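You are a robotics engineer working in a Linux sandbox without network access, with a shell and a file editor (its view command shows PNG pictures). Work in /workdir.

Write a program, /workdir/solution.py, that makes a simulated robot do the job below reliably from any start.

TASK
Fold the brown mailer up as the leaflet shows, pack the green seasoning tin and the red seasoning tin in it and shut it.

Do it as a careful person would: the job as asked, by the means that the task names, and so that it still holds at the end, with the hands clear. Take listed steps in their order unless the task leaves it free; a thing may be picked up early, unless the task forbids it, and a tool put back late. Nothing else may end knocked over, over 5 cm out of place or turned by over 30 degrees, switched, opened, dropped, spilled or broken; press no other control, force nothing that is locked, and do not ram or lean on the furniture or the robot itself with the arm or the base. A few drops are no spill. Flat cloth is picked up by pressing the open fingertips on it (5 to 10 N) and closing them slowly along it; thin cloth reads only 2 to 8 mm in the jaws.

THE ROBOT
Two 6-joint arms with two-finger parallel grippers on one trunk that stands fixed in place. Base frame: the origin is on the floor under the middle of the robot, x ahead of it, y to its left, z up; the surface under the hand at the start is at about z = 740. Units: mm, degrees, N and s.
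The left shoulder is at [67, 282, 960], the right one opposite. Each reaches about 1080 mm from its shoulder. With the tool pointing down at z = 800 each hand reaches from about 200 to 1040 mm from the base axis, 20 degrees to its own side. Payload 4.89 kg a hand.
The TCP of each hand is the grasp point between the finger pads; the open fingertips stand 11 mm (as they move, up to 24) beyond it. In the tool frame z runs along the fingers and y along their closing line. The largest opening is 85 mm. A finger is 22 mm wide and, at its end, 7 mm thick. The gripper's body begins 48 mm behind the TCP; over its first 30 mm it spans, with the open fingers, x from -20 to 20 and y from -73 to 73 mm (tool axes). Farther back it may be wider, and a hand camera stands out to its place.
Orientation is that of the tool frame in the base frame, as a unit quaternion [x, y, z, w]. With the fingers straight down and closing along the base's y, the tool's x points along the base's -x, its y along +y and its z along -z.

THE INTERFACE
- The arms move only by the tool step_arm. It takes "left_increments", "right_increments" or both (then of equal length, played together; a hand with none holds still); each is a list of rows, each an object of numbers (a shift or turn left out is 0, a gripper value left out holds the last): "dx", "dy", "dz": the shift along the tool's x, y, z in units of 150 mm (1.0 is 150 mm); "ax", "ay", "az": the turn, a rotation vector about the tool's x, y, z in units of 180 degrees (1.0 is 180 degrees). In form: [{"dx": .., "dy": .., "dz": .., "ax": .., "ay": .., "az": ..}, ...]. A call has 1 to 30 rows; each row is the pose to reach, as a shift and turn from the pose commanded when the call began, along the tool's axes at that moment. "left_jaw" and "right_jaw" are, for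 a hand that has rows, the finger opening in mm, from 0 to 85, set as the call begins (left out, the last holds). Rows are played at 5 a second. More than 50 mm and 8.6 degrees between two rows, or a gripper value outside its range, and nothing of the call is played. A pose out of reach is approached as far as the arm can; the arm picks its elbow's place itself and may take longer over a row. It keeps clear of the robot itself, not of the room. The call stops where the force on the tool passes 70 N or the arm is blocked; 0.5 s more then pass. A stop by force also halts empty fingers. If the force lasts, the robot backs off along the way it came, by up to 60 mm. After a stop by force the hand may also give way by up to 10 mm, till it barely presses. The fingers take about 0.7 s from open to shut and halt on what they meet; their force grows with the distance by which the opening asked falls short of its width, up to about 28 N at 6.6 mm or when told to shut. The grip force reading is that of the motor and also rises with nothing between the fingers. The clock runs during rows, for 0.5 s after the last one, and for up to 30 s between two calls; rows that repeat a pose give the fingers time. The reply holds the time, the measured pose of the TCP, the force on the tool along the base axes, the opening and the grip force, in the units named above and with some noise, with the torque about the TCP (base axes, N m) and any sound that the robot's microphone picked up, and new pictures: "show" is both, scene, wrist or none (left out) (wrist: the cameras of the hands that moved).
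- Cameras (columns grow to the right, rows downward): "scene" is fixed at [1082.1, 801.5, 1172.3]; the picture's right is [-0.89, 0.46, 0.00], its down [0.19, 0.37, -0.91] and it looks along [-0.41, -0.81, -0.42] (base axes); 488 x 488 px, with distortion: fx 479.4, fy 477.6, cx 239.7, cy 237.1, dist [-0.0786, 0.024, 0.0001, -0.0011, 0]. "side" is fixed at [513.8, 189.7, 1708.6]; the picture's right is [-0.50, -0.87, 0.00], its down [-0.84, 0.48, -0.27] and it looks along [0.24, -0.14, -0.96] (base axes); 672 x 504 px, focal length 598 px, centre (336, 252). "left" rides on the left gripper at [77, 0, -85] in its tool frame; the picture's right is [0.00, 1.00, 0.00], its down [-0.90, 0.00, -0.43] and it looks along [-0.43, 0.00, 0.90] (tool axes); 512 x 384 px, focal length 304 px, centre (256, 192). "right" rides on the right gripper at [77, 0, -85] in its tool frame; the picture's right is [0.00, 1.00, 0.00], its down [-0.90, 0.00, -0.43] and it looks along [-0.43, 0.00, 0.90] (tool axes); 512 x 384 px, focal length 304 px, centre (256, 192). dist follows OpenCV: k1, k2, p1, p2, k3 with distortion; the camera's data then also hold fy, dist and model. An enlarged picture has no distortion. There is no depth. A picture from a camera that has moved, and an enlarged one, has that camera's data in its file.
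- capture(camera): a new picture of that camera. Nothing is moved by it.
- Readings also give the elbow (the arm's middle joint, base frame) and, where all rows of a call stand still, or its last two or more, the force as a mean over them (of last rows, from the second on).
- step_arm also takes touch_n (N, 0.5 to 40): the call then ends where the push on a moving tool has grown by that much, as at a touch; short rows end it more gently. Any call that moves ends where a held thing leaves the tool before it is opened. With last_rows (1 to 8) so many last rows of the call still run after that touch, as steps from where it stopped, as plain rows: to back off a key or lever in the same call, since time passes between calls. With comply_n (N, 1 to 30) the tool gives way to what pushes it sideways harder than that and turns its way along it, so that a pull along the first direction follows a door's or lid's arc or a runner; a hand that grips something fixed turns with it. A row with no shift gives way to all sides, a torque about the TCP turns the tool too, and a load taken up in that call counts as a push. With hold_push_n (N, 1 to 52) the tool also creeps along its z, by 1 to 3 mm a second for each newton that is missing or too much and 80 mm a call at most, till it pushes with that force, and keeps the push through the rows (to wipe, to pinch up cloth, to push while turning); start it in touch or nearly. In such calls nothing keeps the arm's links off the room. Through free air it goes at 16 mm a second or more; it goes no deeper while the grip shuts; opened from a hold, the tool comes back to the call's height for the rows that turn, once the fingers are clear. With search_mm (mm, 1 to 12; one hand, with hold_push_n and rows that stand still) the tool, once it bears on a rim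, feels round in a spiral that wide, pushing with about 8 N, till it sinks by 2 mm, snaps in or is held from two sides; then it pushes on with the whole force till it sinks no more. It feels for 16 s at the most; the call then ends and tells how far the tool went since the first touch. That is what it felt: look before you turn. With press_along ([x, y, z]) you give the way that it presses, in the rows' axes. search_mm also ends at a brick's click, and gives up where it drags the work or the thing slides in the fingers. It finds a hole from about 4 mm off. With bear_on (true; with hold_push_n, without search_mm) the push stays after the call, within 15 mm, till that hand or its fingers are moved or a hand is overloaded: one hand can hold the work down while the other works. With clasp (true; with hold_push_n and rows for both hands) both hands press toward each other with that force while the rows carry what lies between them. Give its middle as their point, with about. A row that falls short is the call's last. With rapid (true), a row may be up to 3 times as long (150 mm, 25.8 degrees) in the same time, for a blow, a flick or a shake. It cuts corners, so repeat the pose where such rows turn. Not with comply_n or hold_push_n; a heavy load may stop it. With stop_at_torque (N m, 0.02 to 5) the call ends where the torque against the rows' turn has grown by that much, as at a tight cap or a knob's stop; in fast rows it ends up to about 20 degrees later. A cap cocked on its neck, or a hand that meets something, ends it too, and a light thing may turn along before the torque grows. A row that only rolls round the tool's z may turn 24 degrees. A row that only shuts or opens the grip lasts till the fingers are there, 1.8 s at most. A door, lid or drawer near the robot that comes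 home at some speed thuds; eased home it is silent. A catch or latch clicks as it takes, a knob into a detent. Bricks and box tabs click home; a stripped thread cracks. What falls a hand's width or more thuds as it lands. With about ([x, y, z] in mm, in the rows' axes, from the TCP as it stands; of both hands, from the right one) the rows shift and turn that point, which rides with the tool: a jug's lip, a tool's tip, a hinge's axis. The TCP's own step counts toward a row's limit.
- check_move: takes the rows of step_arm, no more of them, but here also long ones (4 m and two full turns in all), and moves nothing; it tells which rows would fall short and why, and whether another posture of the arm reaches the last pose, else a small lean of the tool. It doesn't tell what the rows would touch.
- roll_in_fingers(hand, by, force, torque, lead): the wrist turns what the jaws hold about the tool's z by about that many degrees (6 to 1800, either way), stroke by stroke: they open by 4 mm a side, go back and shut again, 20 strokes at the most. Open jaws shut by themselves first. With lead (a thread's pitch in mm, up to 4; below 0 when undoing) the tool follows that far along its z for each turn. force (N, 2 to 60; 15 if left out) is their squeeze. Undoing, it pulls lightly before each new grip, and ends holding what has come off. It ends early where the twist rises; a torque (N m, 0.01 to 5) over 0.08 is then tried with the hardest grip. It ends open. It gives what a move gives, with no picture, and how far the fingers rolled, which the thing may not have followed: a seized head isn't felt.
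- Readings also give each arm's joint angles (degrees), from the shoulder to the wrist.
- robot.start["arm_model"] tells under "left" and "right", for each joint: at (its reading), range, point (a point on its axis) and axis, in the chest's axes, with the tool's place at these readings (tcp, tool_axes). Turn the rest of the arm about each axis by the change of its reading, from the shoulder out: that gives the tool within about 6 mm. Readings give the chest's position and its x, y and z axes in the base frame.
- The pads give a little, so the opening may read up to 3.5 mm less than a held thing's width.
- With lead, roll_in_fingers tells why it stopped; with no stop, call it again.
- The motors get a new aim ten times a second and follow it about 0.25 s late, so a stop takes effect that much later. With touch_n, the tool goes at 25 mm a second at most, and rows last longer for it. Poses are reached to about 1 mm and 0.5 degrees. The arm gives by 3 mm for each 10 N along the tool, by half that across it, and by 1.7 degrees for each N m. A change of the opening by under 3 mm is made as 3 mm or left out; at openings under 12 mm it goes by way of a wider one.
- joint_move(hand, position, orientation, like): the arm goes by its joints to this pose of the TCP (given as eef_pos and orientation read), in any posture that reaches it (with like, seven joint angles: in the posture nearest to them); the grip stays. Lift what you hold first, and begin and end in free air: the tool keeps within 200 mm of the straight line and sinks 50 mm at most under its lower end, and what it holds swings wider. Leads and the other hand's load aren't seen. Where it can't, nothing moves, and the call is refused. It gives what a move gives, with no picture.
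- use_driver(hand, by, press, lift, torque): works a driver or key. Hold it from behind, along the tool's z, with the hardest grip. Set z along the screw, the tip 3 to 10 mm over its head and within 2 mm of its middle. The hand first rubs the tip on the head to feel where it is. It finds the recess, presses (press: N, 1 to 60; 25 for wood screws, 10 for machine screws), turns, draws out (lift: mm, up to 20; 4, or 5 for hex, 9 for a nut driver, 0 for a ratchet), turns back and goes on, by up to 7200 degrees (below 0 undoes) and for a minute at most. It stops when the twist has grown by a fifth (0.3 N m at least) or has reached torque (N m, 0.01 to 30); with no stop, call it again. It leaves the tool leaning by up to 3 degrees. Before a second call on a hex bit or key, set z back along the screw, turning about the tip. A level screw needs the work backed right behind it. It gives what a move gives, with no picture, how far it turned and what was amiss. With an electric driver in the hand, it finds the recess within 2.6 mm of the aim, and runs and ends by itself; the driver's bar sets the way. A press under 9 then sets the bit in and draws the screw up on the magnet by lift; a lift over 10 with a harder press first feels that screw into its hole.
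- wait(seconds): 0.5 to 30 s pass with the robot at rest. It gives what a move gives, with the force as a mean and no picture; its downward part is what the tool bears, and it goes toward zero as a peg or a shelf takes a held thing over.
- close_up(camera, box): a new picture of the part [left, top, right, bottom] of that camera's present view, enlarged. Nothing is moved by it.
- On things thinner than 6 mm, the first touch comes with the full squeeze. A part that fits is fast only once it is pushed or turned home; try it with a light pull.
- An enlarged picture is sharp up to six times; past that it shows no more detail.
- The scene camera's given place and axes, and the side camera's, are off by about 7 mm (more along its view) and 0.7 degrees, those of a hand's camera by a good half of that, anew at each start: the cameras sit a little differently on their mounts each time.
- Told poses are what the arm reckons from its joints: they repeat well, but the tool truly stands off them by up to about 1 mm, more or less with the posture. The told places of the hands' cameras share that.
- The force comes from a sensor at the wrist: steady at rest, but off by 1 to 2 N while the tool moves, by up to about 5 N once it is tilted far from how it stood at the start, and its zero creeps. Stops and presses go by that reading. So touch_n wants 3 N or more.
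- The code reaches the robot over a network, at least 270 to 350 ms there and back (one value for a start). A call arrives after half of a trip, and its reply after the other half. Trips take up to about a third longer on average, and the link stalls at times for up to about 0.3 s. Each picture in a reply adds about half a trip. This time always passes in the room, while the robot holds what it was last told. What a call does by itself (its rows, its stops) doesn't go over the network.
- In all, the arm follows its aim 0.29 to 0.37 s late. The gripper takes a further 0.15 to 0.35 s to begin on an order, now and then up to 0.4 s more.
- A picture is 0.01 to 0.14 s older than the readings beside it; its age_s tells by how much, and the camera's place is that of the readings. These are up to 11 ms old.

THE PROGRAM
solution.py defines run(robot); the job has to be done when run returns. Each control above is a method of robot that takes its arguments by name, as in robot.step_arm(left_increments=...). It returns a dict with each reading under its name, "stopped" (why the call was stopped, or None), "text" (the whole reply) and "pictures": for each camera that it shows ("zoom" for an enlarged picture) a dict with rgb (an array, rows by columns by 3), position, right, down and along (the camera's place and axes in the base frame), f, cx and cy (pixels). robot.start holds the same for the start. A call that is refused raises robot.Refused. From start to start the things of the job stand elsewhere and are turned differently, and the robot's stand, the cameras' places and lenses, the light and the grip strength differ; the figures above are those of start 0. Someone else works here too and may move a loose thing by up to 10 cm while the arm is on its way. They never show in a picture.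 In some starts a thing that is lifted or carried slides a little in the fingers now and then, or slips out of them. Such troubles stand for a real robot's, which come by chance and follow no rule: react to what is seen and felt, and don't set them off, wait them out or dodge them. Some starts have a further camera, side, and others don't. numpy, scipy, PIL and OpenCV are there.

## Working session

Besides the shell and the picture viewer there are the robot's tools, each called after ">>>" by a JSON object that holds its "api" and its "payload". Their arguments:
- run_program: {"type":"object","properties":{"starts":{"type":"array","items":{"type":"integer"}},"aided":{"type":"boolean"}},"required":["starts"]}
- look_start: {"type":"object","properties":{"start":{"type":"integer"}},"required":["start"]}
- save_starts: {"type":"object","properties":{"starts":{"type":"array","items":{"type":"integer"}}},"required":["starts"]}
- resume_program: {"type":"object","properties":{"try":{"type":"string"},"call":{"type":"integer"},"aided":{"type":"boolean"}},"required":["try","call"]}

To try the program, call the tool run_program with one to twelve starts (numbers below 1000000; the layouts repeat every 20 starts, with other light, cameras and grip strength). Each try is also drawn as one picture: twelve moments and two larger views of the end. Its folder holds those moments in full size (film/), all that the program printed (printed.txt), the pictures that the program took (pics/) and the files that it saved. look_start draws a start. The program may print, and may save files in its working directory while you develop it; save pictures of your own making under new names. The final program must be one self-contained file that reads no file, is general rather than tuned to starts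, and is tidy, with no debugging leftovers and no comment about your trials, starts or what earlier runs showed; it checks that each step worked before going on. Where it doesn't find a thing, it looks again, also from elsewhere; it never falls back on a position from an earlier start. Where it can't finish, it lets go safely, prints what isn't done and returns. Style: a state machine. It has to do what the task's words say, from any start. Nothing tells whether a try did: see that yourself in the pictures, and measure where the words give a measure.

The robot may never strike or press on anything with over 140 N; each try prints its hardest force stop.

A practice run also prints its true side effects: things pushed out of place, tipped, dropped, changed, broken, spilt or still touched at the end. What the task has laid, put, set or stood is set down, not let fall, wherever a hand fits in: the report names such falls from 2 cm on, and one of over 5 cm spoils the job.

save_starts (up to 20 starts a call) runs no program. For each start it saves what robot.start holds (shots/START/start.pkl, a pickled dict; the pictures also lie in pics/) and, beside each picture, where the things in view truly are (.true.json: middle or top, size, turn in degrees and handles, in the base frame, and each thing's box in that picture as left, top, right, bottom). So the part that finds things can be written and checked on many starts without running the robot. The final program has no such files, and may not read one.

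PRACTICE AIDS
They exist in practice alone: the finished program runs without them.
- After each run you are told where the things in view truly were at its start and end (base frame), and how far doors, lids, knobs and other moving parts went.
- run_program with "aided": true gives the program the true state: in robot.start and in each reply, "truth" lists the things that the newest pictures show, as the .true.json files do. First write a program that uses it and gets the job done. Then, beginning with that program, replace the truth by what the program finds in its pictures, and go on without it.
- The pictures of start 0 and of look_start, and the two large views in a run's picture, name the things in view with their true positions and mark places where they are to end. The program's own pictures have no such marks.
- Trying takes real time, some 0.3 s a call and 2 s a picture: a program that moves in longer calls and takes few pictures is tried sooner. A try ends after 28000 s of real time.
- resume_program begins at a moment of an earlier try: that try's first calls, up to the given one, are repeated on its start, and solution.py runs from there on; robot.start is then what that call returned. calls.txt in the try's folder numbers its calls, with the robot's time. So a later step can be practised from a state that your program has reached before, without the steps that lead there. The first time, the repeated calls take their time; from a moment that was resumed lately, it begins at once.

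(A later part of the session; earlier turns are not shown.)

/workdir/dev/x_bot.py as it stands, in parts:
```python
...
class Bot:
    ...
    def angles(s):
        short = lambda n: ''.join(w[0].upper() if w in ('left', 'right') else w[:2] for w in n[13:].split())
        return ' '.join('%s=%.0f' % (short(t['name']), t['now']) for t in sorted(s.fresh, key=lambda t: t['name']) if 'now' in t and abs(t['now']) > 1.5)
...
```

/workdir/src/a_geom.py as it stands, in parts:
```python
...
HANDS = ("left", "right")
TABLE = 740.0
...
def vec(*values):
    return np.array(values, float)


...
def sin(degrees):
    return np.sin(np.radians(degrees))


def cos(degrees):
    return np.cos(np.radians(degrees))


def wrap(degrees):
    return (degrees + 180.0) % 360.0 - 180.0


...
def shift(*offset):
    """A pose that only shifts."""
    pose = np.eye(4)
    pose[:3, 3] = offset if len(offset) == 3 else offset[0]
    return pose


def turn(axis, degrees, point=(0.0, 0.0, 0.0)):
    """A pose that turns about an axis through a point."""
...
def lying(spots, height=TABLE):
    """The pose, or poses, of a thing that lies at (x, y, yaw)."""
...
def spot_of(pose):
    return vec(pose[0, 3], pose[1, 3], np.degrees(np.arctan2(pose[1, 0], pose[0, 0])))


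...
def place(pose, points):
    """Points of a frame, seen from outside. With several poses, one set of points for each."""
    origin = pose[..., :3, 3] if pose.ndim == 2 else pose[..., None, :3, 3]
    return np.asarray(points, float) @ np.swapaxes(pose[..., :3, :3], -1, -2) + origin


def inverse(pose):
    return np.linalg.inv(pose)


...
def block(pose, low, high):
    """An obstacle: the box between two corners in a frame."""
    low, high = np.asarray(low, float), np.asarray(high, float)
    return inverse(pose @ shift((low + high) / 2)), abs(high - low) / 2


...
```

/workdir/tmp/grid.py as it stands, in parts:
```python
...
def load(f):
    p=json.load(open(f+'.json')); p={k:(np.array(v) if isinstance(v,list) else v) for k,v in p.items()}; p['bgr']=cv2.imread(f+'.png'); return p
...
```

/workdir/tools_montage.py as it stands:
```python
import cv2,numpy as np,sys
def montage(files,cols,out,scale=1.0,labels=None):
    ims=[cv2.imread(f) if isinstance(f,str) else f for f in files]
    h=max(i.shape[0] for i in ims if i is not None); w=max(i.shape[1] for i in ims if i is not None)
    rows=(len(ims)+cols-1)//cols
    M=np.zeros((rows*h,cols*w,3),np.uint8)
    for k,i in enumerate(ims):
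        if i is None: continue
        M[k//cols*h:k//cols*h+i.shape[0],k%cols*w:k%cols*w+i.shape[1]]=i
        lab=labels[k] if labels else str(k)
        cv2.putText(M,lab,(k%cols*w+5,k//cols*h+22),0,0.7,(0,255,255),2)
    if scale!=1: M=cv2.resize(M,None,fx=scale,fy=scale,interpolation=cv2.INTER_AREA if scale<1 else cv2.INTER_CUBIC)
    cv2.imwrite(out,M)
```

View /workdir/tmp/m.png

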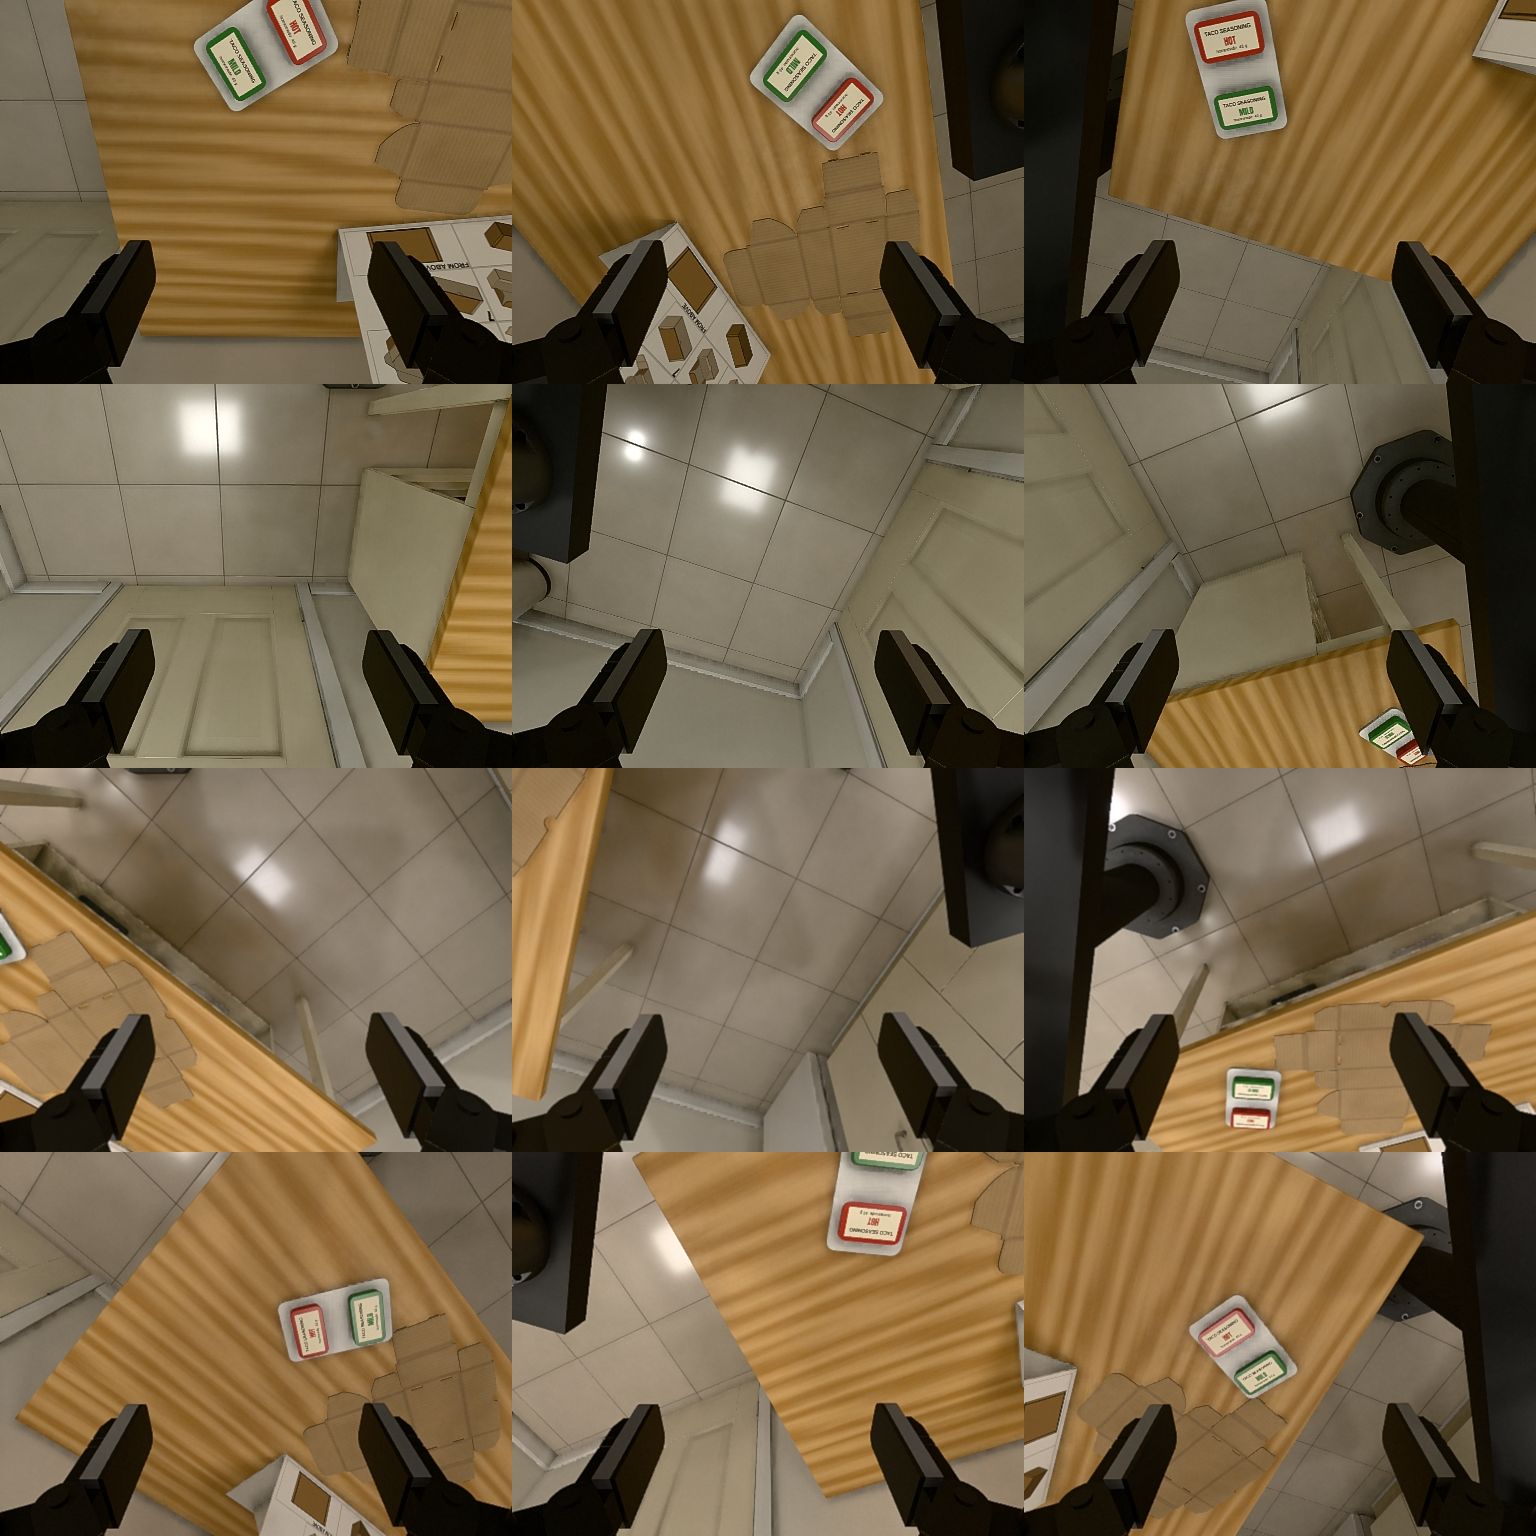

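```bash
cd /workdir && cat tmp/tab3.py | head -20; cat > tmp/sv.py <<'P'
import pickle,glob,sys,json
sys.path.insert(0,'/workdir')
exec(open('/workdir/src/a_geom.py').read()); exec(open('/workdir/src/b_arm.py').read())
np.set_printoptions(precision=2, suppress=True, linewidth=200)
def survey(n):
    f=[g for g in glob.glob('/workdir/runs/05[567]_start%d/survey.pkl'%n)]
    return pickle.load(open(f[0],'rb'))
def truth(n):
    out={}
    for f in glob.glob('/workdir/shots/%d/pics/*.true.json'%n):
        d=json.load(open(f)); d=d if isinstance(d,list) else d.get('things',d)
        for t in d:
            if 'now' not in t: out[(t['name'],t.get('colour',''))]=t
    for s in survey(n):
        for t in s['truth'] or []:
            if 'now' not in t: out[(t['name'],t.get('colour',''))]=t
    return out
P
python3 - <<'P'
exec(open('/workdir/tmp/sv.py').read())
T=truth(11)
for k,t in T.items(): print(k,t)
P
```

```text
import json,glob
def truth(n):
    T={}
    for f in glob.glob('/workdir/shots/%d/pics/*.true.json'%n):
        d=json.load(open(f))
        for t in (d if isinstance(d,list) else d.get('things',d.get('truth'))): T.setdefault(t['name'],t)
    return T
if __name__=='__main__':
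  for n in range(20):
    T=truth(n); f=lambda k: ([round(v) for v in T[k]['centre'][:2]],round(T[k]['yaw'])) if k in T else None
    print(n,f('brown mailer'),f('prep board'),f('mailer leaflet'),[k for k in T if 'mailer' not in k and k not in('prep board','seasoning tin')],len(glob.glob('shots/%d/pics/*side.png'%n)))
('brown mailer', '') {'name': 'brown mailer', 'centre': [760.0, 51.0, 741.0], 'size': [186.0, 108.0, 3.0], 'yaw': -156.0, 'tilt': 0, 'foot_top_z': [740.0, 743.0]}
('seasoning tin', '') {'name': 'seasoning tin', 'centre': [562.0, -235.0, 756.0], 'size': [94.0, 54.0, 18.0], 'yaw': -166.0, 'tilt': 0, 'foot_top_z': [747.0, 765.0]}
('brown mailer inside', '') {'name': 'brown mailer inside', 'top': [762.0, 47.0, 743.0], 'size': [142.0, 81.0], 'yaw': -156.0}
('prep board', '') {'name': 'prep board', 'centre': [550.0, -187.0, 743.0], 'size': [120.0, 190.0, 7.0], 'yaw': -166.0, 'tilt': 0, 'foot_top_z': [740.0, 747.0]}
```

```bash
cd /workdir && cat > tmp/mos.py <<'P'
exec(open('/workdir/tmp/sv.py').read())
from tools_montage import montage
def project(p,P):
    d=P-p['position']; z=d@p['along']; ok=z>10; z=np.maximum(z,10)
    return np.where(ok,p['f']*(d@p['right'])/z+p['cx'],-1),np.where(ok,p['f']*(d@p['down'])/z+p['cy'],-1)
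ims=[]
for n in range(20):
    S=4.0
    Xs,Ys=np.meshgrid(np.arange(1350,50,-S),np.arange(1100,-900,-S),indexing='ij')
    P=np.stack([Xs,Ys,np.full_like(Xs,741)],-1); out=np.zeros(Xs.shape+(3,),np.uint8); best=np.zeros(Xs.shape)
    for s in survey(n):
        p=s['pic']; u,v=project(p,P)
        im=cv2.remap(p['rgb'][:,:,::-1].copy(),u.astype('f'),v.astype('f'),cv2.INTER_LINEAR)
        m=(u>0)&(v>0)&(u<511)&(v<383)&~((v>235)&((u<160)|(u>350)))&(im.max(2)>45)
        q=m/np.linalg.norm(P-p['position'],axis=2); w=q>best; out[w]=im[w]; best=np.maximum(best,q)
    px=lambda x,y:(int((1100-y)/S),int((1350-x)/S))
    for y in (282,-282): cv2.circle(out,px(67,y),int(900/S),(255,0,0),1)
    ims.append(out)
montage(ims,4,'tmp/m.png',0.8,labels=[str(i) for i in range(20)])
P
python3 tmp/mos.py
```

```text
(no output)
```

View /workdir/tmp/m.png

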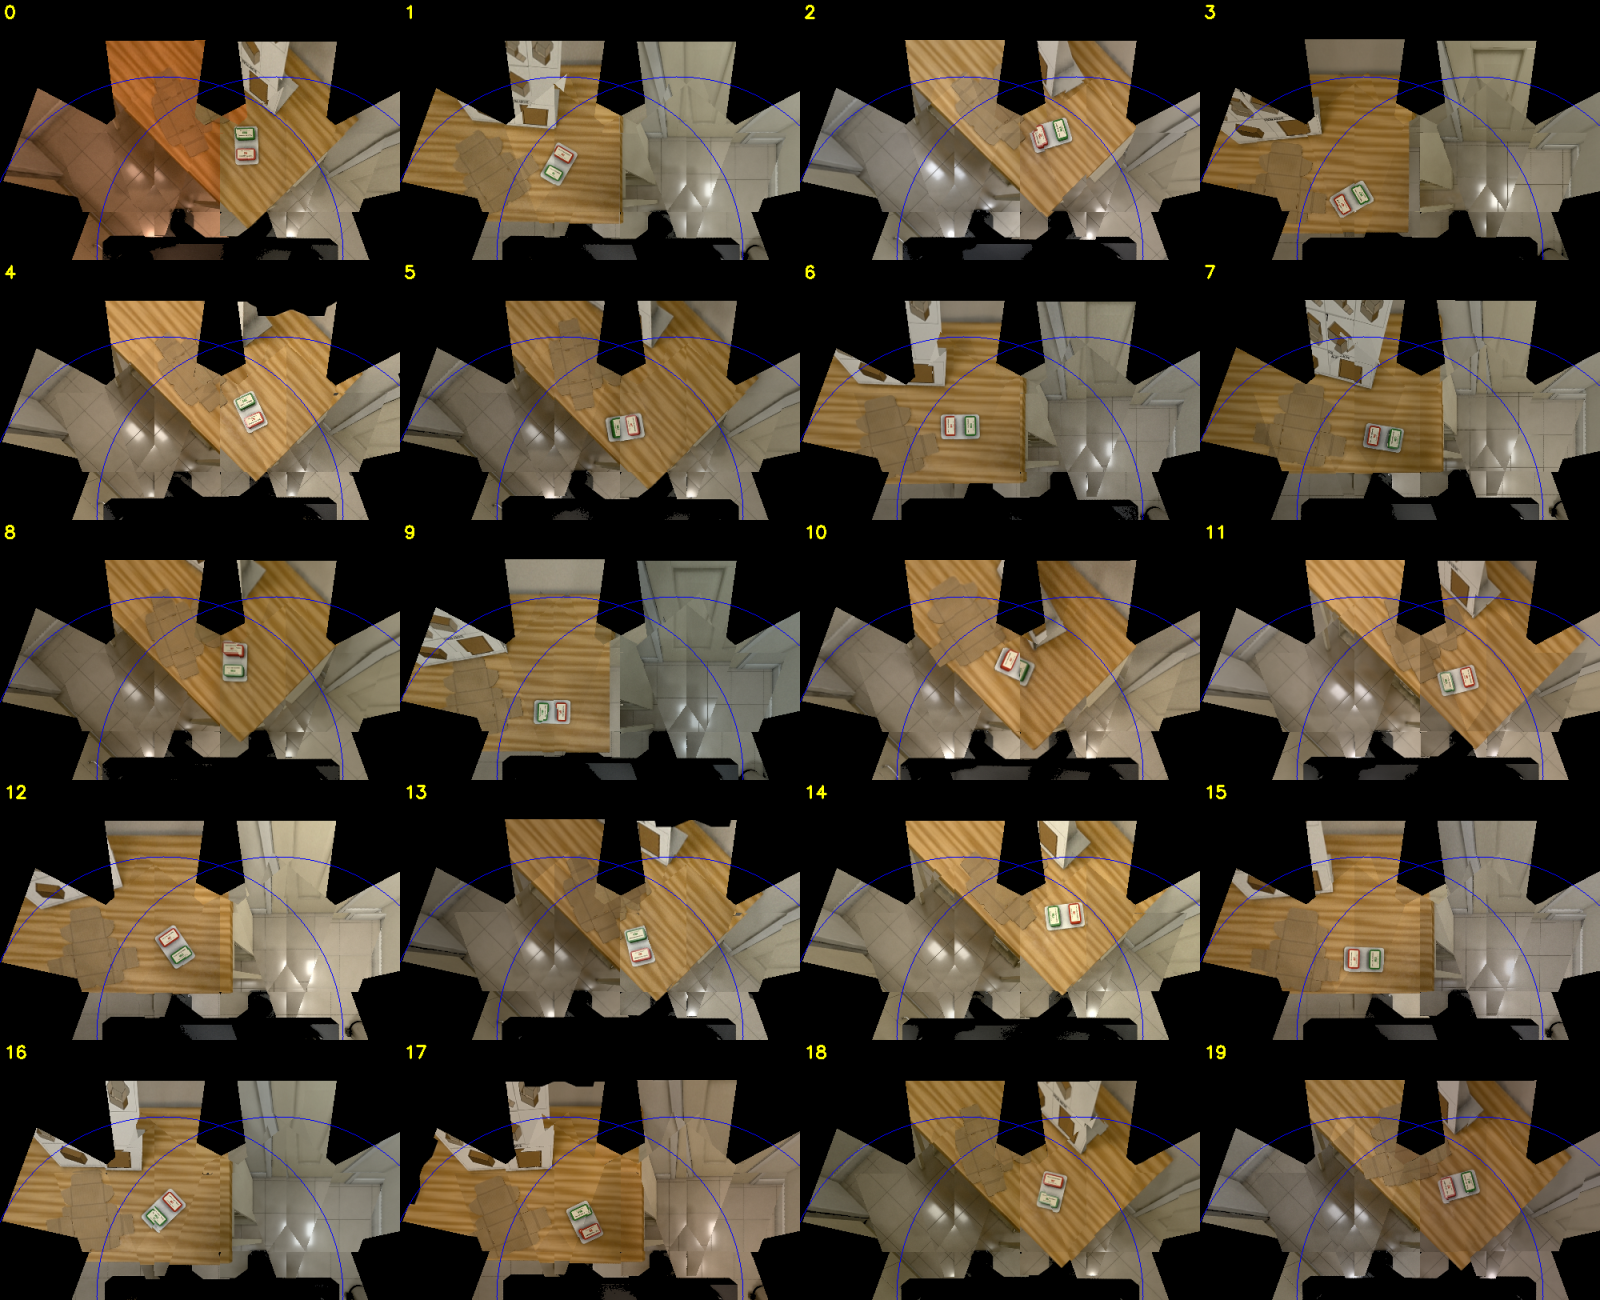

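```bash
cd /workdir && cat > tmp/col.py <<'P'
exec(open('/workdir/tmp/sv.py').read())
def project(p,P):
    d=P-p['position']; z=d@p['along']; ok=z>10; z=np.maximum(z,10)
    return np.where(ok,p['f']*(d@p['right'])/z+p['cx'],-1),np.where(ok,p['f']*(d@p['down'])/z+p['cy'],-1)
g=lambda a,b,c,d,z: np.array([(x,y,z) for x in np.linspace(a,b,12) for y in np.linspace(c,d,12)])
for n in range(20):
    T=truth(n); m=T[('brown mailer','')]; b=T[('prep board','')]
    B=lying((*m['centre'][:2],m['yaw'])); D=lying((*b['centre'][:2],b['yaw']))
    sets={'card':place(B,g(-80,80,-100,200,3)),'wood':place(B,np.vstack([g(150,220,70,200,0),g(-220,-150,70,200,0)])),'white':place(D,g(-50,50,-12,12,7)),'floor':g(250,500,-900,-650,740) if n in(1,3,6,7,9,12,15,16,17) else g(200,400,200,700,740)}
    line=''
    for s in survey(n):
        p=s['pic']; L=np.log(p['rgb'].astype(float)+4); c=L[...,0]-L[...,2]; line+=' |'+s['hand'][0]
        for k,P in sets.items():
            u,v=project(p,P); ok=(u>0)&(v>0)&(u<511)&(v<383)&~((v>235)&((u<160)|(u>350)))
            line+=' %3.0f'%(100*np.median(c[v[ok].astype(int),u[ok].astype(int)])) if ok.sum()>25 else '   .'
    print('%2d'%n,line)
P
python3 tmp/col.py
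```

```text
 0  |l 113 149  53  76 |l 112   .   .  75 |l 112 153  52  74 |r   .  96  14   . |r   .   .  13   . |r  72  99  13   .
 1  |l  63  77   9   . |l  63  82   9   . |l   .  78   9   . |r   .   .   .  17 |r   .   .   .  17 |r   .   .   8   .
 2  |l  47  70  19  16 |l  47   .   .  17 |l  47  73  13  15 |r   .   .   6   . |r   .   .   7   . |r  56  68   7   .
 3  |l  72  82  12   . |l  73  88  12   . |l   .  83  12   . |r   .   .   .  23 |r   .   .   .  22 |r   .   .   .   .
 4  |l  64  86  16  33 |l  64   .   .  35 |l  64  87  16  34 |r   .   .  10   . |r   .   .  11   . |r  59  68  10   .
 5  |l  63  93  10  30 |l  62  82   .  30 |l  63  91  10  30 |r   .  77   7   . |r   .   .   .   . |r  60  79   7   .
 6  |l  58  74   4   . |l  58  77   4   . |l   .  73   4   . |r   .   .   .  16 |r   .   .   .  15 |r   .   .   4   .
 7  |l  62  82   5   . |l  62  83   5   . |l   .  81   5   . |r   .   .   .  20 |r   .   .   .  20 |r   .  83   9   .
 8  |l  71 104  17  37 |l  70   .   .  38 |l  70 104  17  38 |r   .  85  12   . |r   .   .  12   . |r  68  85  12   .
 9  |l  53  68   2   . |l  54  73   2   . |l   .   .   2   . |r   .   .   .   9 |r   .   .   .   7 |r   .   .   .   .
10  |l  62  85  11  29 |l  62  80   .  28 |l  62  83  11  28 |r   .   .  16   . |r   .   .   .   . |r  69   .  16   .
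11  |l   .  84   .  27 |l   .   .   .  27 |l  59  83   9  23 |r   .  81  13   . |r   .  80  13   . |r  68  78  13   .
12  |l  57  77   6   . |l  56  78   6   . |l   .  75   6   . |r   .   .   .  22 |r   .   .   .  21 |r   .   .  12   .
13  |l  65  94  12  31 |l  65   .   .  31 |l  65  93  12  29 |r   .  70   4   . |r   .  69   .   . |r  59  71   5   .
14  |l  60  89   .  29 |l  60   .   .  31 |l   .  84  19  27 |r   .  73  13   . |r   .  73  13   . |r  62  82  12   .
15  |l  62  82  11   . |l  63  82  11   . |l   .  80  11   . |r   .   .   .  15 |r   .   .   .  15 |r   .  65  15   .
16  |l  53  70   4   . |l  52  70   3   . |l   .  68   4   . |r   .   .   .  13 |r   .   .   .  12 |r   .   .   5   .
17  |l  72  94  15   . |l  72  92  14   . |l   .  91  14   . |r   .   .   .  33 |r   .   .   .  33 |r   .   .  20   .
18  |l  70 102  15  36 |l  71   .   .  38 |l  70 106  15  40 |r   .  90  15   . |r   .   .  16   . |r  72  91  15   .
19  |l  59  72   .  22 |l   .  69   .  22 |l  60  70  14  19 |r   .   .  10   . |r   .   .  10   . |r  71  83  10   .
```

```bash
cd /workdir
python3 - <<'P'
import cv2,numpy as np,pickle
from tools_montage import montage
ims=[]
for n in (3,4,17,13):
    d=pickle.load(open(f'shots/{n}/start.pkl','rb'))['pictures']
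    for c in ('scene','side'):
        if c in d: ims.append(cv2.resize(d[c]['rgb'][...,::-1],None,fx=400/d[c]['rgb'].shape[0],fy=400/d[c]['rgb'].shape[0])); print(n,c,d[c]['position'],d[c]['along'])
cv2.imwrite('tmp/m.png',np.vstack([np.hstack(ims[:4]),np.hstack(ims[4:])]))
P
```

```text
3 scene [ 156.1 -407.6 1069.8] [ 0.3052  0.9321 -0.1951]
3 side [ 236.6  393.1 1830.9] [ 0.1731  0.028  -0.9845]
4 scene [1132.5  844.  1226.4] [-0.3006 -0.8555 -0.4216]
4 side [ 601.4  205.  1807. ] [ 0.1655 -0.1737 -0.9708]
17 scene [ -47.5 1159.7 1091.5] [ 0.5712 -0.7585 -0.3137]
17 side [ 137.5  635.9 2091.4] [ 0.2039 -0.1664 -0.9648]
13 scene [ 955.   895.6 1080.1] [-0.2325 -0.9407 -0.2471]
13 side [ 651.7  298.2 1782. ] [ 0.0259 -0.2662 -0.9636]
```

View /workdir/tmp/m.png

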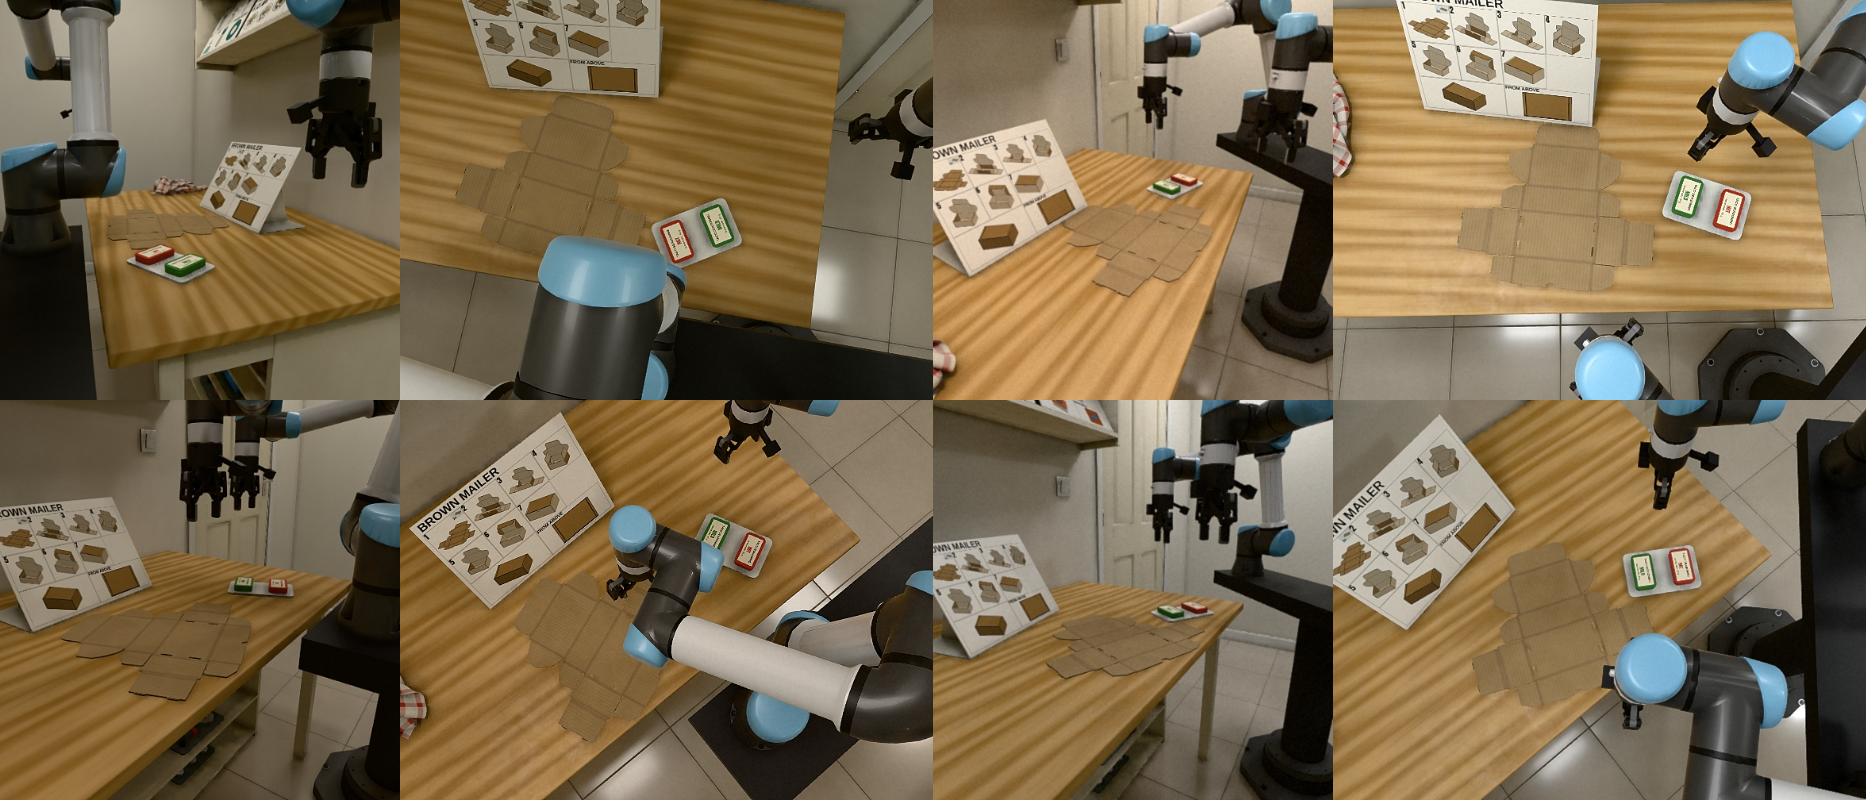

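```bash
cd /workdir && cat > src/c_mailer.py <<'P'

# ---------------------------------------------------------------- the things

CARD = 3.0
TIN = vec(54, 94, 18)
BOARD = vec(120, 190, 7)
TABLE_DEPTH = 770.0


def mirrored(half):
    """A symmetric outline from its right half."""
    return half + [(-x, y) for x, y in reversed(half)]


def rounded(width, length, radius):
    """The outline of a rectangle with round corners."""
    return [(np.sign(cos(a + 45)) * (width / 2 - radius) + radius * cos(a + b),
             np.sign(sin(a + 45)) * (length / 2 - radius) + radius * sin(a + b))
            for a in (0, 90, 180, 270) for b in (0, 30, 60, 90)]


def blank_panels():
    """name: (parent, a point on the crease, the way out from it, outline), as the blank lies flat.

    The mailer's frame has x to the right, y towards the lid and its origin on the table under the floor's middle.
    Side 1 is the right one and side -1 the left one.
    """
    panels = {
        "floor": (None, (0, 0), Y, mirrored([(93.3, -54), (93.3, 54)])),
        "front": ("floor", (0, -54), -Y, mirrored([(0.1, -107), (7, -110), (10, -117), (90, -117), (90, -54)])),
        "back": ("floor", (0, 54), Y, mirrored([(90, 54), (90, 117)])),
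        "lid": ("back", (0, 117), Y, mirrored([(82.3, 117), (82.3, 221.5)])),
        "tuck": ("lid", (0, 221.5), Y, mirrored([(77, 221.5), (77, 257.5), (74.3, 267.5), (67, 274.8), (57, 277.5)])),
    }
    ear = [(90, 57), (135, 57), (139.5, 61), (139.5, 98.5), (115, 113), (90, 115)]
    inner = [(163.2, 51.3), (223.5, 48.5), (223.5, 38), (226, 37), (226, 20), (223.5, 19)]
    wing = [(82.3, 118.5), (94.3, 122), (104.3, 128.3), (114.3, 137), (124.3, 149), (135.4, 162), (135.4, 195),
            (82.3, 213.5)]
    for side in (-1, 1):
        for name, parent, crease, outline in (
                ("front ear", "front", 90, [(x, -y) for x, y in ear]),
                ("back ear", "back", 90, ear),
                ("outer", "floor", 93.3, [(93.3, 55.5), (156.3, 55.5), (156.3, -55.5), (93.3, -55.5)]),
                ("top", ("outer", side), 156.3, [(156.3, 51.3), (163.2, 51.3), (163.2, -51.3), (156.3, -51.3)]),
                ("inner", ("top", side), 163.2, inner + [(x, -y) for x, y in reversed(inner)]),
                ("wing", "lid", 82.3, wing)):
            panels[name, side] = (parent, (side * crease, 0), side * X, [(side * x, y) for x, y in outline])
    return panels


PANELS = blank_panels()


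def panel_poses(folds):
    """Where each panel has gone from its flat place, for these fold angles."""
    poses = {}
    for name, (parent, crease, out, _) in PANELS.items():
        fold = turn(np.cross(out, Z), folds.get(name, 0.0), (*crease, CARD / 2))
        poses[name] = poses[parent] @ fold if parent else np.eye(4)
    return poses


def panel_blocks(pose, folds):
    """The mailer as obstacles."""
    return [block(pose @ panel, (*np.min(PANELS[name][3], 0), 0), (*np.max(PANELS[name][3], 0), CARD))
            for name, panel in panel_poses(folds).items()]


def room_blocks(table, leaflet):
    """The wall, its shelf and the leaflet as obstacles.

    The table's frame has its origin at the front right corner, x along the front edge and y towards the wall.
    """
    return [block(table, (-2000, TABLE_DEPTH, -700), (800, TABLE_DEPTH + 300, 1500)),
            block(table, (-2000, TABLE_DEPTH - 260, 530), (100, TABLE_DEPTH, 1000)),
            block(leaflet @ turn(X, -27), (-210, 0, 0), (210, 20, 297)),
            block(leaflet, (-210, 50, 0), (210, 195, 110))]

P
cat > src/d_eyes.py <<'P'

# ---------------------------------------------------------------- pictures

class Picture:
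    """A picture of a hand's camera in log colours, with the robot masked out."""

    def __init__(self, hand, data, tcp, balls):
        self.hand, self.tcp = hand, tcp
        self.f, self.centre = data["f"], vec(data["cx"], data["cy"])
        self.told = shift(data["position"])
        self.told[:3, :3] = np.column_stack([data["right"], data["down"], data["along"]])
        self.camera = self.told
        self.logs = np.log(cv2.GaussianBlur(data["rgb"].astype(np.float32), (0, 0), 0.7) + 4)
        height, width = self.logs.shape[:2]
        rays = np.dstack([(np.mgrid[:height:4, :width:4][::-1].transpose(1, 2, 0) + 2 - self.centre) / self.f,
                          np.ones((height // 4, width // 4))])
        rays /= np.linalg.norm(rays, axis=2, keepdims=True)
        hidden = np.zeros(rays.shape[:2], bool)
        for centres, radii in balls:
            centres = place(inverse(self.told), centres)
            far = np.linalg.norm(centres, axis=1)
            seen = far > radii + 45
            hidden |= (rays @ centres[seen].T > np.sqrt(far[seen] ** 2 - radii[seen] ** 2)).any(2)
        self.clear = np.repeat(np.repeat(~hidden, 4, 0), 4, 1) & (self.logs.max(2) > np.log(34))
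        self.clear[:3], self.clear[-3:], self.clear[:, :3], self.clear[:, -3:] = False, False, False, False

    def pixels(self, points, camera=None):
        local = place(inverse(self.camera if camera is None else camera), points)
        return local[..., :2] / np.maximum(local[..., 2:], 1e-3) * self.f + self.centre

    def sample(self, image, pixels):
        """The values of an image at pixels (any shape x 2); zero outside."""
        flat = np.clip(pixels.reshape(-1, 2) - 0.5, -9, 9999).astype(np.float32)
        rows = np.resize(flat, (len(flat) // 1000 + 1, 1000, 2))
        values = cv2.remap(image.astype(np.float32), rows, None, cv2.INTER_LINEAR)
        return values.reshape(-1, *image.shape[2:])[:len(flat)].reshape(pixels.shape[:-1] + image.shape[2:])


def neutral(pictures):
    """The log colour of something grey in these pictures of one camera."""
    logs = np.vstack([p.logs[p.clear & (p.logs.min(2) > np.log(50))][::7] for p in pictures])
    warmth = logs[:, 0] - logs[:, 2]
    low, high = np.percentile(warmth, (1.5, 5))
    grey = np.median(logs[(warmth >= low) & (warmth <= high)] - logs[(warmth >= low) & (warmth <= high), 1:2], axis=0)
    return grey


class Chart:
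    """What some pictures show at one height, seen from above."""

    def __init__(self, pictures, height, middle, reach, cell):
        self.cell, self.origin = cell, np.asarray(middle[:2], float) - reach
        count = int(2 * reach / cell) + 1
        grid = np.dstack([np.mgrid[:count, :count][::-1].transpose(1, 2, 0) * cell + self.origin,
                          np.full((count, count), height)])
        self.layers = []
        for picture in pictures:
            pixels = picture.pixels(grid)
            self.layers.append((picture.sample(picture.colours, pixels), picture.sample(picture.clear, pixels) > 0.99))

    def mean(self, feature):
        """A feature of the colours, averaged over the pictures; zero where nothing was seen."""
        total = sum(feature(colours, seen) * seen for colours, seen in self.layers)
        return (total / np.maximum(sum(seen for _, seen in self.layers), 1)).astype(np.float32)

    def mask(self, outlines, reach):
        """A stencil for some outlines, with their origin in its middle."""
        half = int(reach / self.cell)
        stencil = np.zeros((2 * half + 1, 2 * half + 1), np.uint8)
        for outline in outlines:
            cv2.fillPoly(stencil, [np.round((np.array(outline) / self.cell + half) * 16).astype(np.int32)], 1, shift=4)
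        return stencil

    def seek(self, terms, yaws, allowed=None):
        """The spot at which stencils agree best with their features, and the score there."""
        best = (-np.inf, None)
        for yaw in yaws:
            score = 0
            for feature, stencil in terms:
                middle = (len(stencil) - 1) / 2
                turned = cv2.warpAffine(stencil.astype(np.float32), cv2.getRotationMatrix2D((middle, middle), -yaw, 1),
                                        stencil.shape)
                score = score + cv2.filter2D(feature, -1, turned, borderType=cv2.BORDER_CONSTANT)
            if allowed is not None:
                score = np.where(allowed, score, -np.inf)
            _, top, _, cell = cv2.minMaxLoc(score)
            if top > best[0]:
                best = (top, vec(*(self.origin + vec(*cell) * self.cell), yaw))
        return best[1], best[0]


def warmth(colours):
    return colours[..., 0] - colours[..., 2]


def brown(colours, seen=None):
    """From -1 for white and grey things to 1 for wood and card."""
    return np.clip((warmth(colours) - 0.33) / 0.1, -1, 1)


def paler(colours, seen):
    """Card is a paler brown than the wood around it."""
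    wooden = (seen & (brown(colours) > 0)).astype(np.float32)
    around = cv2.GaussianBlur(warmth(colours) * wooden, (0, 0), 12) / (cv2.GaussianBlur(wooden, (0, 0), 12) + 1e-3)
    return np.clip((around - warmth(colours)) / 0.1, -1, 1) * wooden


def tinted(colour):
    """The feature that tells a tin's rim of this colour."""
    def feature(colours, seen):
        red, green, blue = colours[..., 0], colours[..., 1], colours[..., 2]
        amount = green - np.maximum(red, blue) if colour == "green" else red - 2 * green + blue - 0.05
        return np.clip(amount / 0.15, 0, 1)
    return feature


def rim(stencil, cells):
    """The band just inside a stencil's edge and the one just outside, each with a sum of one."""
    inside = (ndimage.distance_transform_edt(stencil) <= cells) & (stencil > 0)
    outside = (ndimage.distance_transform_edt(1 - stencil) <= cells) & (stencil == 0)
    return inside / inside.sum(), outside / outside.sum()


def seek_table(chart):
    stencil = chart.mask([[(0, 0), (-900, 0), (-900, 900), (0, 900)]], 640)
    near = np.hypot(*np.mgrid[:len(stencil), :len(stencil)] - len(stencil) // 2) < len(stencil) // 2
    inside, outside = rim(stencil, 50 / chart.cell)
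    surely = np.min([np.where(seen, brown(colours), 2) for colours, seen in chart.layers], axis=0)
    terms = [(np.where(surely > 1, 0, surely).astype(np.float32), (inside - outside) * near)]
    spot, _ = chart.seek(terms, np.arange(-180, 1, 6))
    return chart.seek(terms, spot[2] + np.arange(-4, 5))


def seek_blank(chart):
    stencil = chart.mask([panel[3] for panel in PANELS.values()], 320)
    inside, outside = rim(stencil, 22 / chart.cell)
    terms = [(chart.mean(paler), inside - outside), (np.minimum(chart.mean(brown), 0), stencil / stencil.sum())]
    spot, _ = chart.seek(terms, np.arange(0, 360, 5))
    return chart.seek(terms, spot[2] + np.arange(-3, 4))


def seek_board(chart):
    stencil = chart.mask([rounded(*BOARD[:2], 15)], 150)
    inside, outside = rim(stencil, 12 / chart.cell)
    terms = [(chart.mean(brown), outside - inside)]
    spot, _ = chart.seek(terms, np.arange(0, 180, 6))
    return chart.seek(terms, spot[2] + np.arange(-4, 5))


def seek_tin(chart, colour):
    stencil = chart.mask([rounded(*TIN[:2], 9)], 80)
    inside, outside = rim(stencil, 7 / chart.cell)
    label = chart.mask([rounded(34, 74, 2)], 80)
    terms = [(chart.mean(tinted(colour)), inside - 0.5 * outside - 0.7 * label / label.sum())]
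    spot, _ = chart.seek(terms, np.arange(0, 180, 6))
    return chart.seek(terms, spot[2] + np.arange(-4, 5))
P
cat >> tmp/sv.py <<'P'
for f in ('c_mailer','d_eyes'): exec(open('/workdir/src/'+f+'.py').read())
def pics(n):
    P=[Picture(s['hand'],s['pic'],s['pose'],s['balls']) for s in survey(n)]
    for h in HANDS:
        g=neutral([p for p in P if p.hand==h])
        for p in P:
            if p.hand==h: p.colours=p.logs-g
    return P
P
python3 - <<'P'
exec(open('/workdir/tmp/sv.py').read())
import time
np.set_printoptions(precision=0)
for n in range(20):
    t=time.time(); P=pics(n); T=truth(n); m=T[('brown mailer','')]; b=T[('prep board','')]
    C=Chart(P,TABLE,(650,100),900,8); tb,s0=seek_table(C)
    C=Chart(P,TABLE+3,(650,100),850,5); s,s1=seek_blank(C)
    d,s2=seek_board(Chart(P,TABLE+7,(650,100),700,5))
    C=Chart(P,TABLE+25,d,200,3); g,s3=seek_tin(C,'green'); r,s4=seek_tin(C,'red')
    print(n,tb,'%.2f'%s0,'blank',s[:2]-m['centre'][:2],wrap(s[2]-m['yaw']),'%.2f'%s1,'board',d[:2]-b['centre'][:2],wrap(2*(d[2]-b['yaw']))/2,'%.2f'%s2,place(inverse(lying(d)),[(*g[:2],0),(*r[:2],0)])[:,:2].ravel(),'%.2f %.2f'%(s3,s4),'%.1fs'%(time.time()-t))
P
```

```text
0 [ 214. -136. -135.] 1.75 blank [ 0. -6.] 0.0 0.76 board [ 0. -8.] -3.0 1.34 [  4. -49.  -2.  50.] 0.42 0.61 1.1s
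1 [246.   8. -90.] 1.74 blank [ 5. -1.] 0.0 0.74 board [-2.  1.] 0.0 1.15 [ -1.  47.  -1. -50.] 0.66 0.51 1.1s
2 [ 278. -120. -135.] 1.80 blank [2. 1.] 0.0 0.81 board [1. 1.] 0.0 0.97 [  2. -47.   1.  51.] 0.29 0.30 1.1s
3 [190.  56. -90.] 1.50 blank [ 444. -469.] -175.0 0.55 board [-1.  4.] 0.0 1.25 [ -1. -51.  -2.  48.] 0.58 0.59 1.1s
4 [ 246. -176. -135.] 1.79 blank [-1.  4.] -1.0 0.64 board [-9.  2.] 3.0 0.78 [-14. -41.  -8.  54.] 0.19 0.33 1.1s
5 [ 206. -136. -135.] 1.78 blank [ 0. -5.] -1.0 0.82 board [ 0. -2.] 0.0 1.23 [ -3.  47.  -2. -53.] 0.49 0.50 1.1s
6 [238.   8. -90.] 1.73 blank [-3.  8.] 0.0 0.81 board [-2. -1.] -1.0 1.46 [  4. -47.   1.  52.] 0.58 0.84 1.1s
7 [294. -96. -90.] 1.73 blank [-1.  7.] 0.0 0.90 board [2. 0.] 1.0 1.42 [  4.  48.   1. -52.] 0.60 0.68 1.1s
8 [ 238.  -96. -135.] 1.77 blank [4. 2.] -1.0 0.78 board [0. 2.] 2.0 1.51 [ -2.  50.  -2. -49.] 0.49 0.46 1.1s
9 [198.  56. -90.] 1.65 blank [0. 0.] 1.0 0.62 board [ 2. -1.] 2.0 1.31 [  4.  49.   1. -50.] 0.53 0.56 1.1s
10 [ 206.  -64. -134.] 1.75 blank [15. -2.] 0.0 0.76 board [-4. -3.] 2.0 1.01 [  1.  51.  -0. -50.] 0.27 0.35 1.1s
11 [ 214. -272. -135.] 1.78 blank [ 0. -1.] 0.0 0.81 board [0. 2.] 1.0 1.44 [ -2.  45.  -4. -54.] 0.57 0.64 1.1s
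12 [286. -40. -90.] 1.73 blank [0. 4.] 0.0 0.84 board [1. 2.] 0.0 1.42 [  1.  53.   1. -49.] 0.62 0.64 1.1s
13 [ 254. -168. -136.] 1.75 blank [ 5. -1.] 0.0 0.79 board [ 3. -6.] 0.0 0.99 [ -2. -50.  -1.  52.] 0.23 0.31 1.1s
14 [ 278. -208. -135.] 1.75 blank [ 0. -2.] 0.0 0.88 board [ 0. -5.] 1.0 1.25 [ -4.  53.  -6. -47.] 0.39 0.44 1.1s
15 [286. -48. -90.] 1.69 blank [-4.  2.] 1.0 0.97 board [0. 1.] 2.0 1.49 [ -2. -50.   1.  49.] 0.43 0.66 1.1s
16 [246. -40. -90.] 1.61 blank [ 0. -8.] -1.0 0.63 board [-4. -3.] -1.0 0.95 [ -3.  53.   1. -45.] 0.20 0.26 1.1s
17 [246. -88. -90.] 1.59 blank [ 6. -5.] -1.0 0.60 board [ 4. -4.] -1.0 1.04 [  6. -47.   6.  52.] 0.36 0.50 1.1s
18 [ 214. -208. -135.] 1.78 blank [4. 1.] 1.0 0.80 board [ 2. -5.] 0.0 1.17 [ -1.  48.  -3. -51.] 0.37 0.35 1.1s
19 [ 214. -200. -135.] 1.77 blank [ 0. -3.] 0.0 0.68 board [-5. -2.] -1.0 1.11 [  1. -46.   3.  53.] 0.33 0.38 1.1s
```

```bash
cd /workdir && python3 - <<'P'
s=open('src/d_eyes.py').read()
s=s.replace('''        grid = np.dstack([np.mgrid[:count, :count][::-1].transpose(1, 2, 0) * cell + self.origin,
                          np.full((count, count), height)])
        self.layers = []
        for picture in pictures:
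            pixels = picture.pixels(grid)
            self.layers.append((picture.sample(picture.colours, pixels), picture.sample(picture.clear, pixels) > 0.99))
''','''        grid = np.dstack([np.mgrid[:count, :count][::-1].transpose(1, 2, 0) * cell + self.origin,
                          np.full((count, count), height)])
        self.inland = np.full((count, count), np.inf) if table is None else inland(table, grid)
        self.layers = []
        for picture in pictures:
            pixels = picture.pixels(grid)
            seen = (picture.sample(picture.clear, pixels) > 0.99) & (self.inland > 5)
            self.layers.append((picture.sample(picture.colours, pixels), seen))
''').replace("def __init__(self, pictures, height, middle, reach, cell):","def __init__(self, pictures, height, middle, reach, cell, table=None):")
s=s.replace('''    def seek(self, terms, yaws, allowed=None):
        """The spot at which stencils agree best with their features, and the score there."""
        best = (-np.inf, None)
        for yaw in yaws:
''','''    def seek(self, terms, yaws, inset=0.0):
        """The spot at which stencils agree best with their features, and the score there."""
        spot, _ = self.scan(terms, yaws, inset)
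        return self.scan(terms, spot[2] + np.arange(-4, 5), inset)

    def scan(self, terms, yaws, inset):
        best = (-np.inf, None)
        for yaw in yaws:
''').replace('''            if allowed is not None:
                score = np.where(allowed, score, -np.inf)
            _, top, _, cell = cv2.minMaxLoc(score)
''','''            _, top, _, cell = cv2.minMaxLoc(np.where(self.inland > inset, score, -9))
''')
import re
s=re.sub(r"    spot, _ = chart.seek\(terms, (np.arange\([^)]*\))\)\n    return chart.seek\(terms, spot\[2\] \+ np.arange\(-\d, \d\)\)",r"    return chart.seek(terms, \1)",s)
s=s.replace("return chart.seek(terms, np.arange(0, 360, 5))","return chart.seek(terms, np.arange(0, 360, 5), inset=60)")
s+='''

def seek_leaflet(chart, table):
    """The leaflet's lower edge, where its white margin meets the wood."""
    margin = chart.mask([[(-205, 3), (205, 3), (205, 25), (-205, 25)]], 270)
    ahead = chart.mask([[(-205, -3), (205, -3), (205, -25), (-205, -25)]], 270)
    beside = chart.mask([[(side * x, y) for x, y in ((215, -20), (255, -20), (255, 15), (215, 15))] for side in (-1, 1)], 270)
    terms = [(chart.mean(brown), (0.5 * (ahead + beside) - 1.0 * margin) / margin.sum())]
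    return chart.seek(terms, spot_of(table)[2] + np.arange(-48, 49, 4), inset=150)
'''
open('src/d_eyes.py','w').write(s)
s=open('src/c_mailer.py').read()
s=s.replace('''def room_blocks(table, leaflet):
    """The wall, its shelf and the leaflet as obstacles.

    The table's frame has its origin at the front right corner, x along the front edge and y towards the wall.
    """
''','''def inland(table, points):
    """How far points lie inside the table's edges.

    The table's frame has its origin at the front right corner, x along the front edge and y towards the wall.
    """
    local = place(inverse(table), points)
    return np.minimum(np.minimum(-local[..., 0], local[..., 1]), TABLE_DEPTH - local[..., 1])


def room_blocks(table, leaflet):
    """The wall, its shelf and the leaflet as obstacles."""
''')
open('src/c_mailer.py','w').write(s)
P
python3 - <<'P'
exec(open('/workdir/tmp/sv.py').read())
from tools_montage import montage
np.set_printoptions(precision=0); out={}; ims=[]
for n in range(20):
    P=pics(n); T=truth(n); m=T[('brown mailer','')]; b=T[('prep board','')]
    C=Chart(P,TABLE,(650,100),900,8); tb,s0=seek_table(C); TB=lying(tb)
    C=Chart(P,TABLE+3,(650,100),950,5,TB); s,s1=seek_blank(C); l,s2=seek_leaflet(C,TB)
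    lt=T.get(('mailer leaflet',''))
    print(n,'blank',s[:2]-m['centre'][:2],'%.2f'%s1,'leaf',l,place(inverse(TB),(*l[:2],0))[:2],wrap(l[2]-tb[2]),'%.2f'%s2,lt and (place(lying((*lt['centre'][:2],lt['yaw'])),(0,-96.5,0))[:2],lt['yaw']))
    out[n]=dict(table=tb,leaflet=l,blank=vec(*m['centre'][:2],m['yaw']),board=vec(*b['centre'][:2],b['yaw']))
    im=np.zeros(C.inland.shape+(3,),np.float32); k=0
    for c,se in C.layers: im+=np.exp(c)*se[...,None]; k=k+se
    im=np.ascontiguousarray(np.clip(im/np.maximum(k,1)[...,None],0,255).astype(np.uint8)[...,::-1])
    a,c=[tuple(((place(lying(l),(x,0,0))[:2]-C.origin)/5).astype(int).tolist()) for x in (-210,210)]; cv2.line(im,a,c,(255,0,255),1)
    ims.append(np.ascontiguousarray(im.transpose(1,0,2)[::-1,::-1][30:300,:320]))
pickle.dump(out,open('tmp/layouts.pkl','wb')); montage(ims,5,'tmp/m.png',1.0,labels=[str(i) for i in range(20)])
P
```

```text
0 blank [ 0. -6.] 0.75 leaf [ 975. -170. -125.] [-514.  562.] 10.0 0.94 None
1 blank [ 5. -1.] 0.74 leaf [725. 530. -96.] [-522.  479.] -6.0 1.14 None
2 blank [2. 1.] 0.81 leaf [1050. -110. -138.] [-553.  539.] -3.0 0.70 None
3 blank [ 444. -469.] 0.55 leaf [650. 705. -84.] [-649.  460.] 6.0 1.21 None
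4 blank [-1.  4.] 0.65 leaf [1120.  -55. -169.] [-704.  532.] -34.0 0.59 None
5 blank [ 0. -5.] 0.81 leaf [1100.  -60. -153.] [-686.  578.] -18.0 0.72 None
6 blank [-3.  8.] 0.80 leaf [725. 610. -93.] [-602.  487.] -3.0 1.19 None
7 blank [-1.  7.] 0.89 leaf [ 860.  410. -105.] [-506.  566.] -15.0 0.95 None
8 blank [4. 2.] 0.74 leaf [1065.   25. -105.] [-670.  499.] 30.0 0.64 None
9 blank [0. 0.] 0.62 leaf [650. 785. -80.] [-729.  452.] 10.0 1.30 None
10 blank [15. -2.] 0.80 leaf [ 945.  -80. -162.] [-502.  543.] -28.0 0.76 (array([886.,  32.]), -152.0)
11 blank [ 0. -1.] 0.80 leaf [1010. -120. -136.] [-670.  455.] -1.0 0.93 None
12 blank [0. 4.] 0.85 leaf [760. 690. -74.] [-730.  474.] 16.0 1.18 None
13 blank [ 5. -1.] 0.70 leaf [1035.  -65. -123.] [-633.  468.] 13.0 0.63 None
14 blank [ 0. -2.] 0.87 leaf [1135. -200. -187.] [-612.  600.] -52.0 0.59 None
15 blank [-4.  2.] 0.95 leaf [770. 645. -85.] [-693.  484.] 5.0 1.07 None
16 blank [ 0. -8.] 0.63 leaf [705. 605. -93.] [-645.  459.] -3.0 1.07 None
17 blank [ 6. -5.] 0.62 leaf [700. 555. -88.] [-643.  454.] 2.0 1.16 None
18 blank [4. 1.] 0.72 leaf [ 940. -150. -136.] [-554.  472.] -1.0 1.13 (array([ 938., -147.]), -135.0)
19 blank [ 0. -3.] 0.66 leaf [1075.  -95. -137.] [-683.  535.] -2.0 0.72 None
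```

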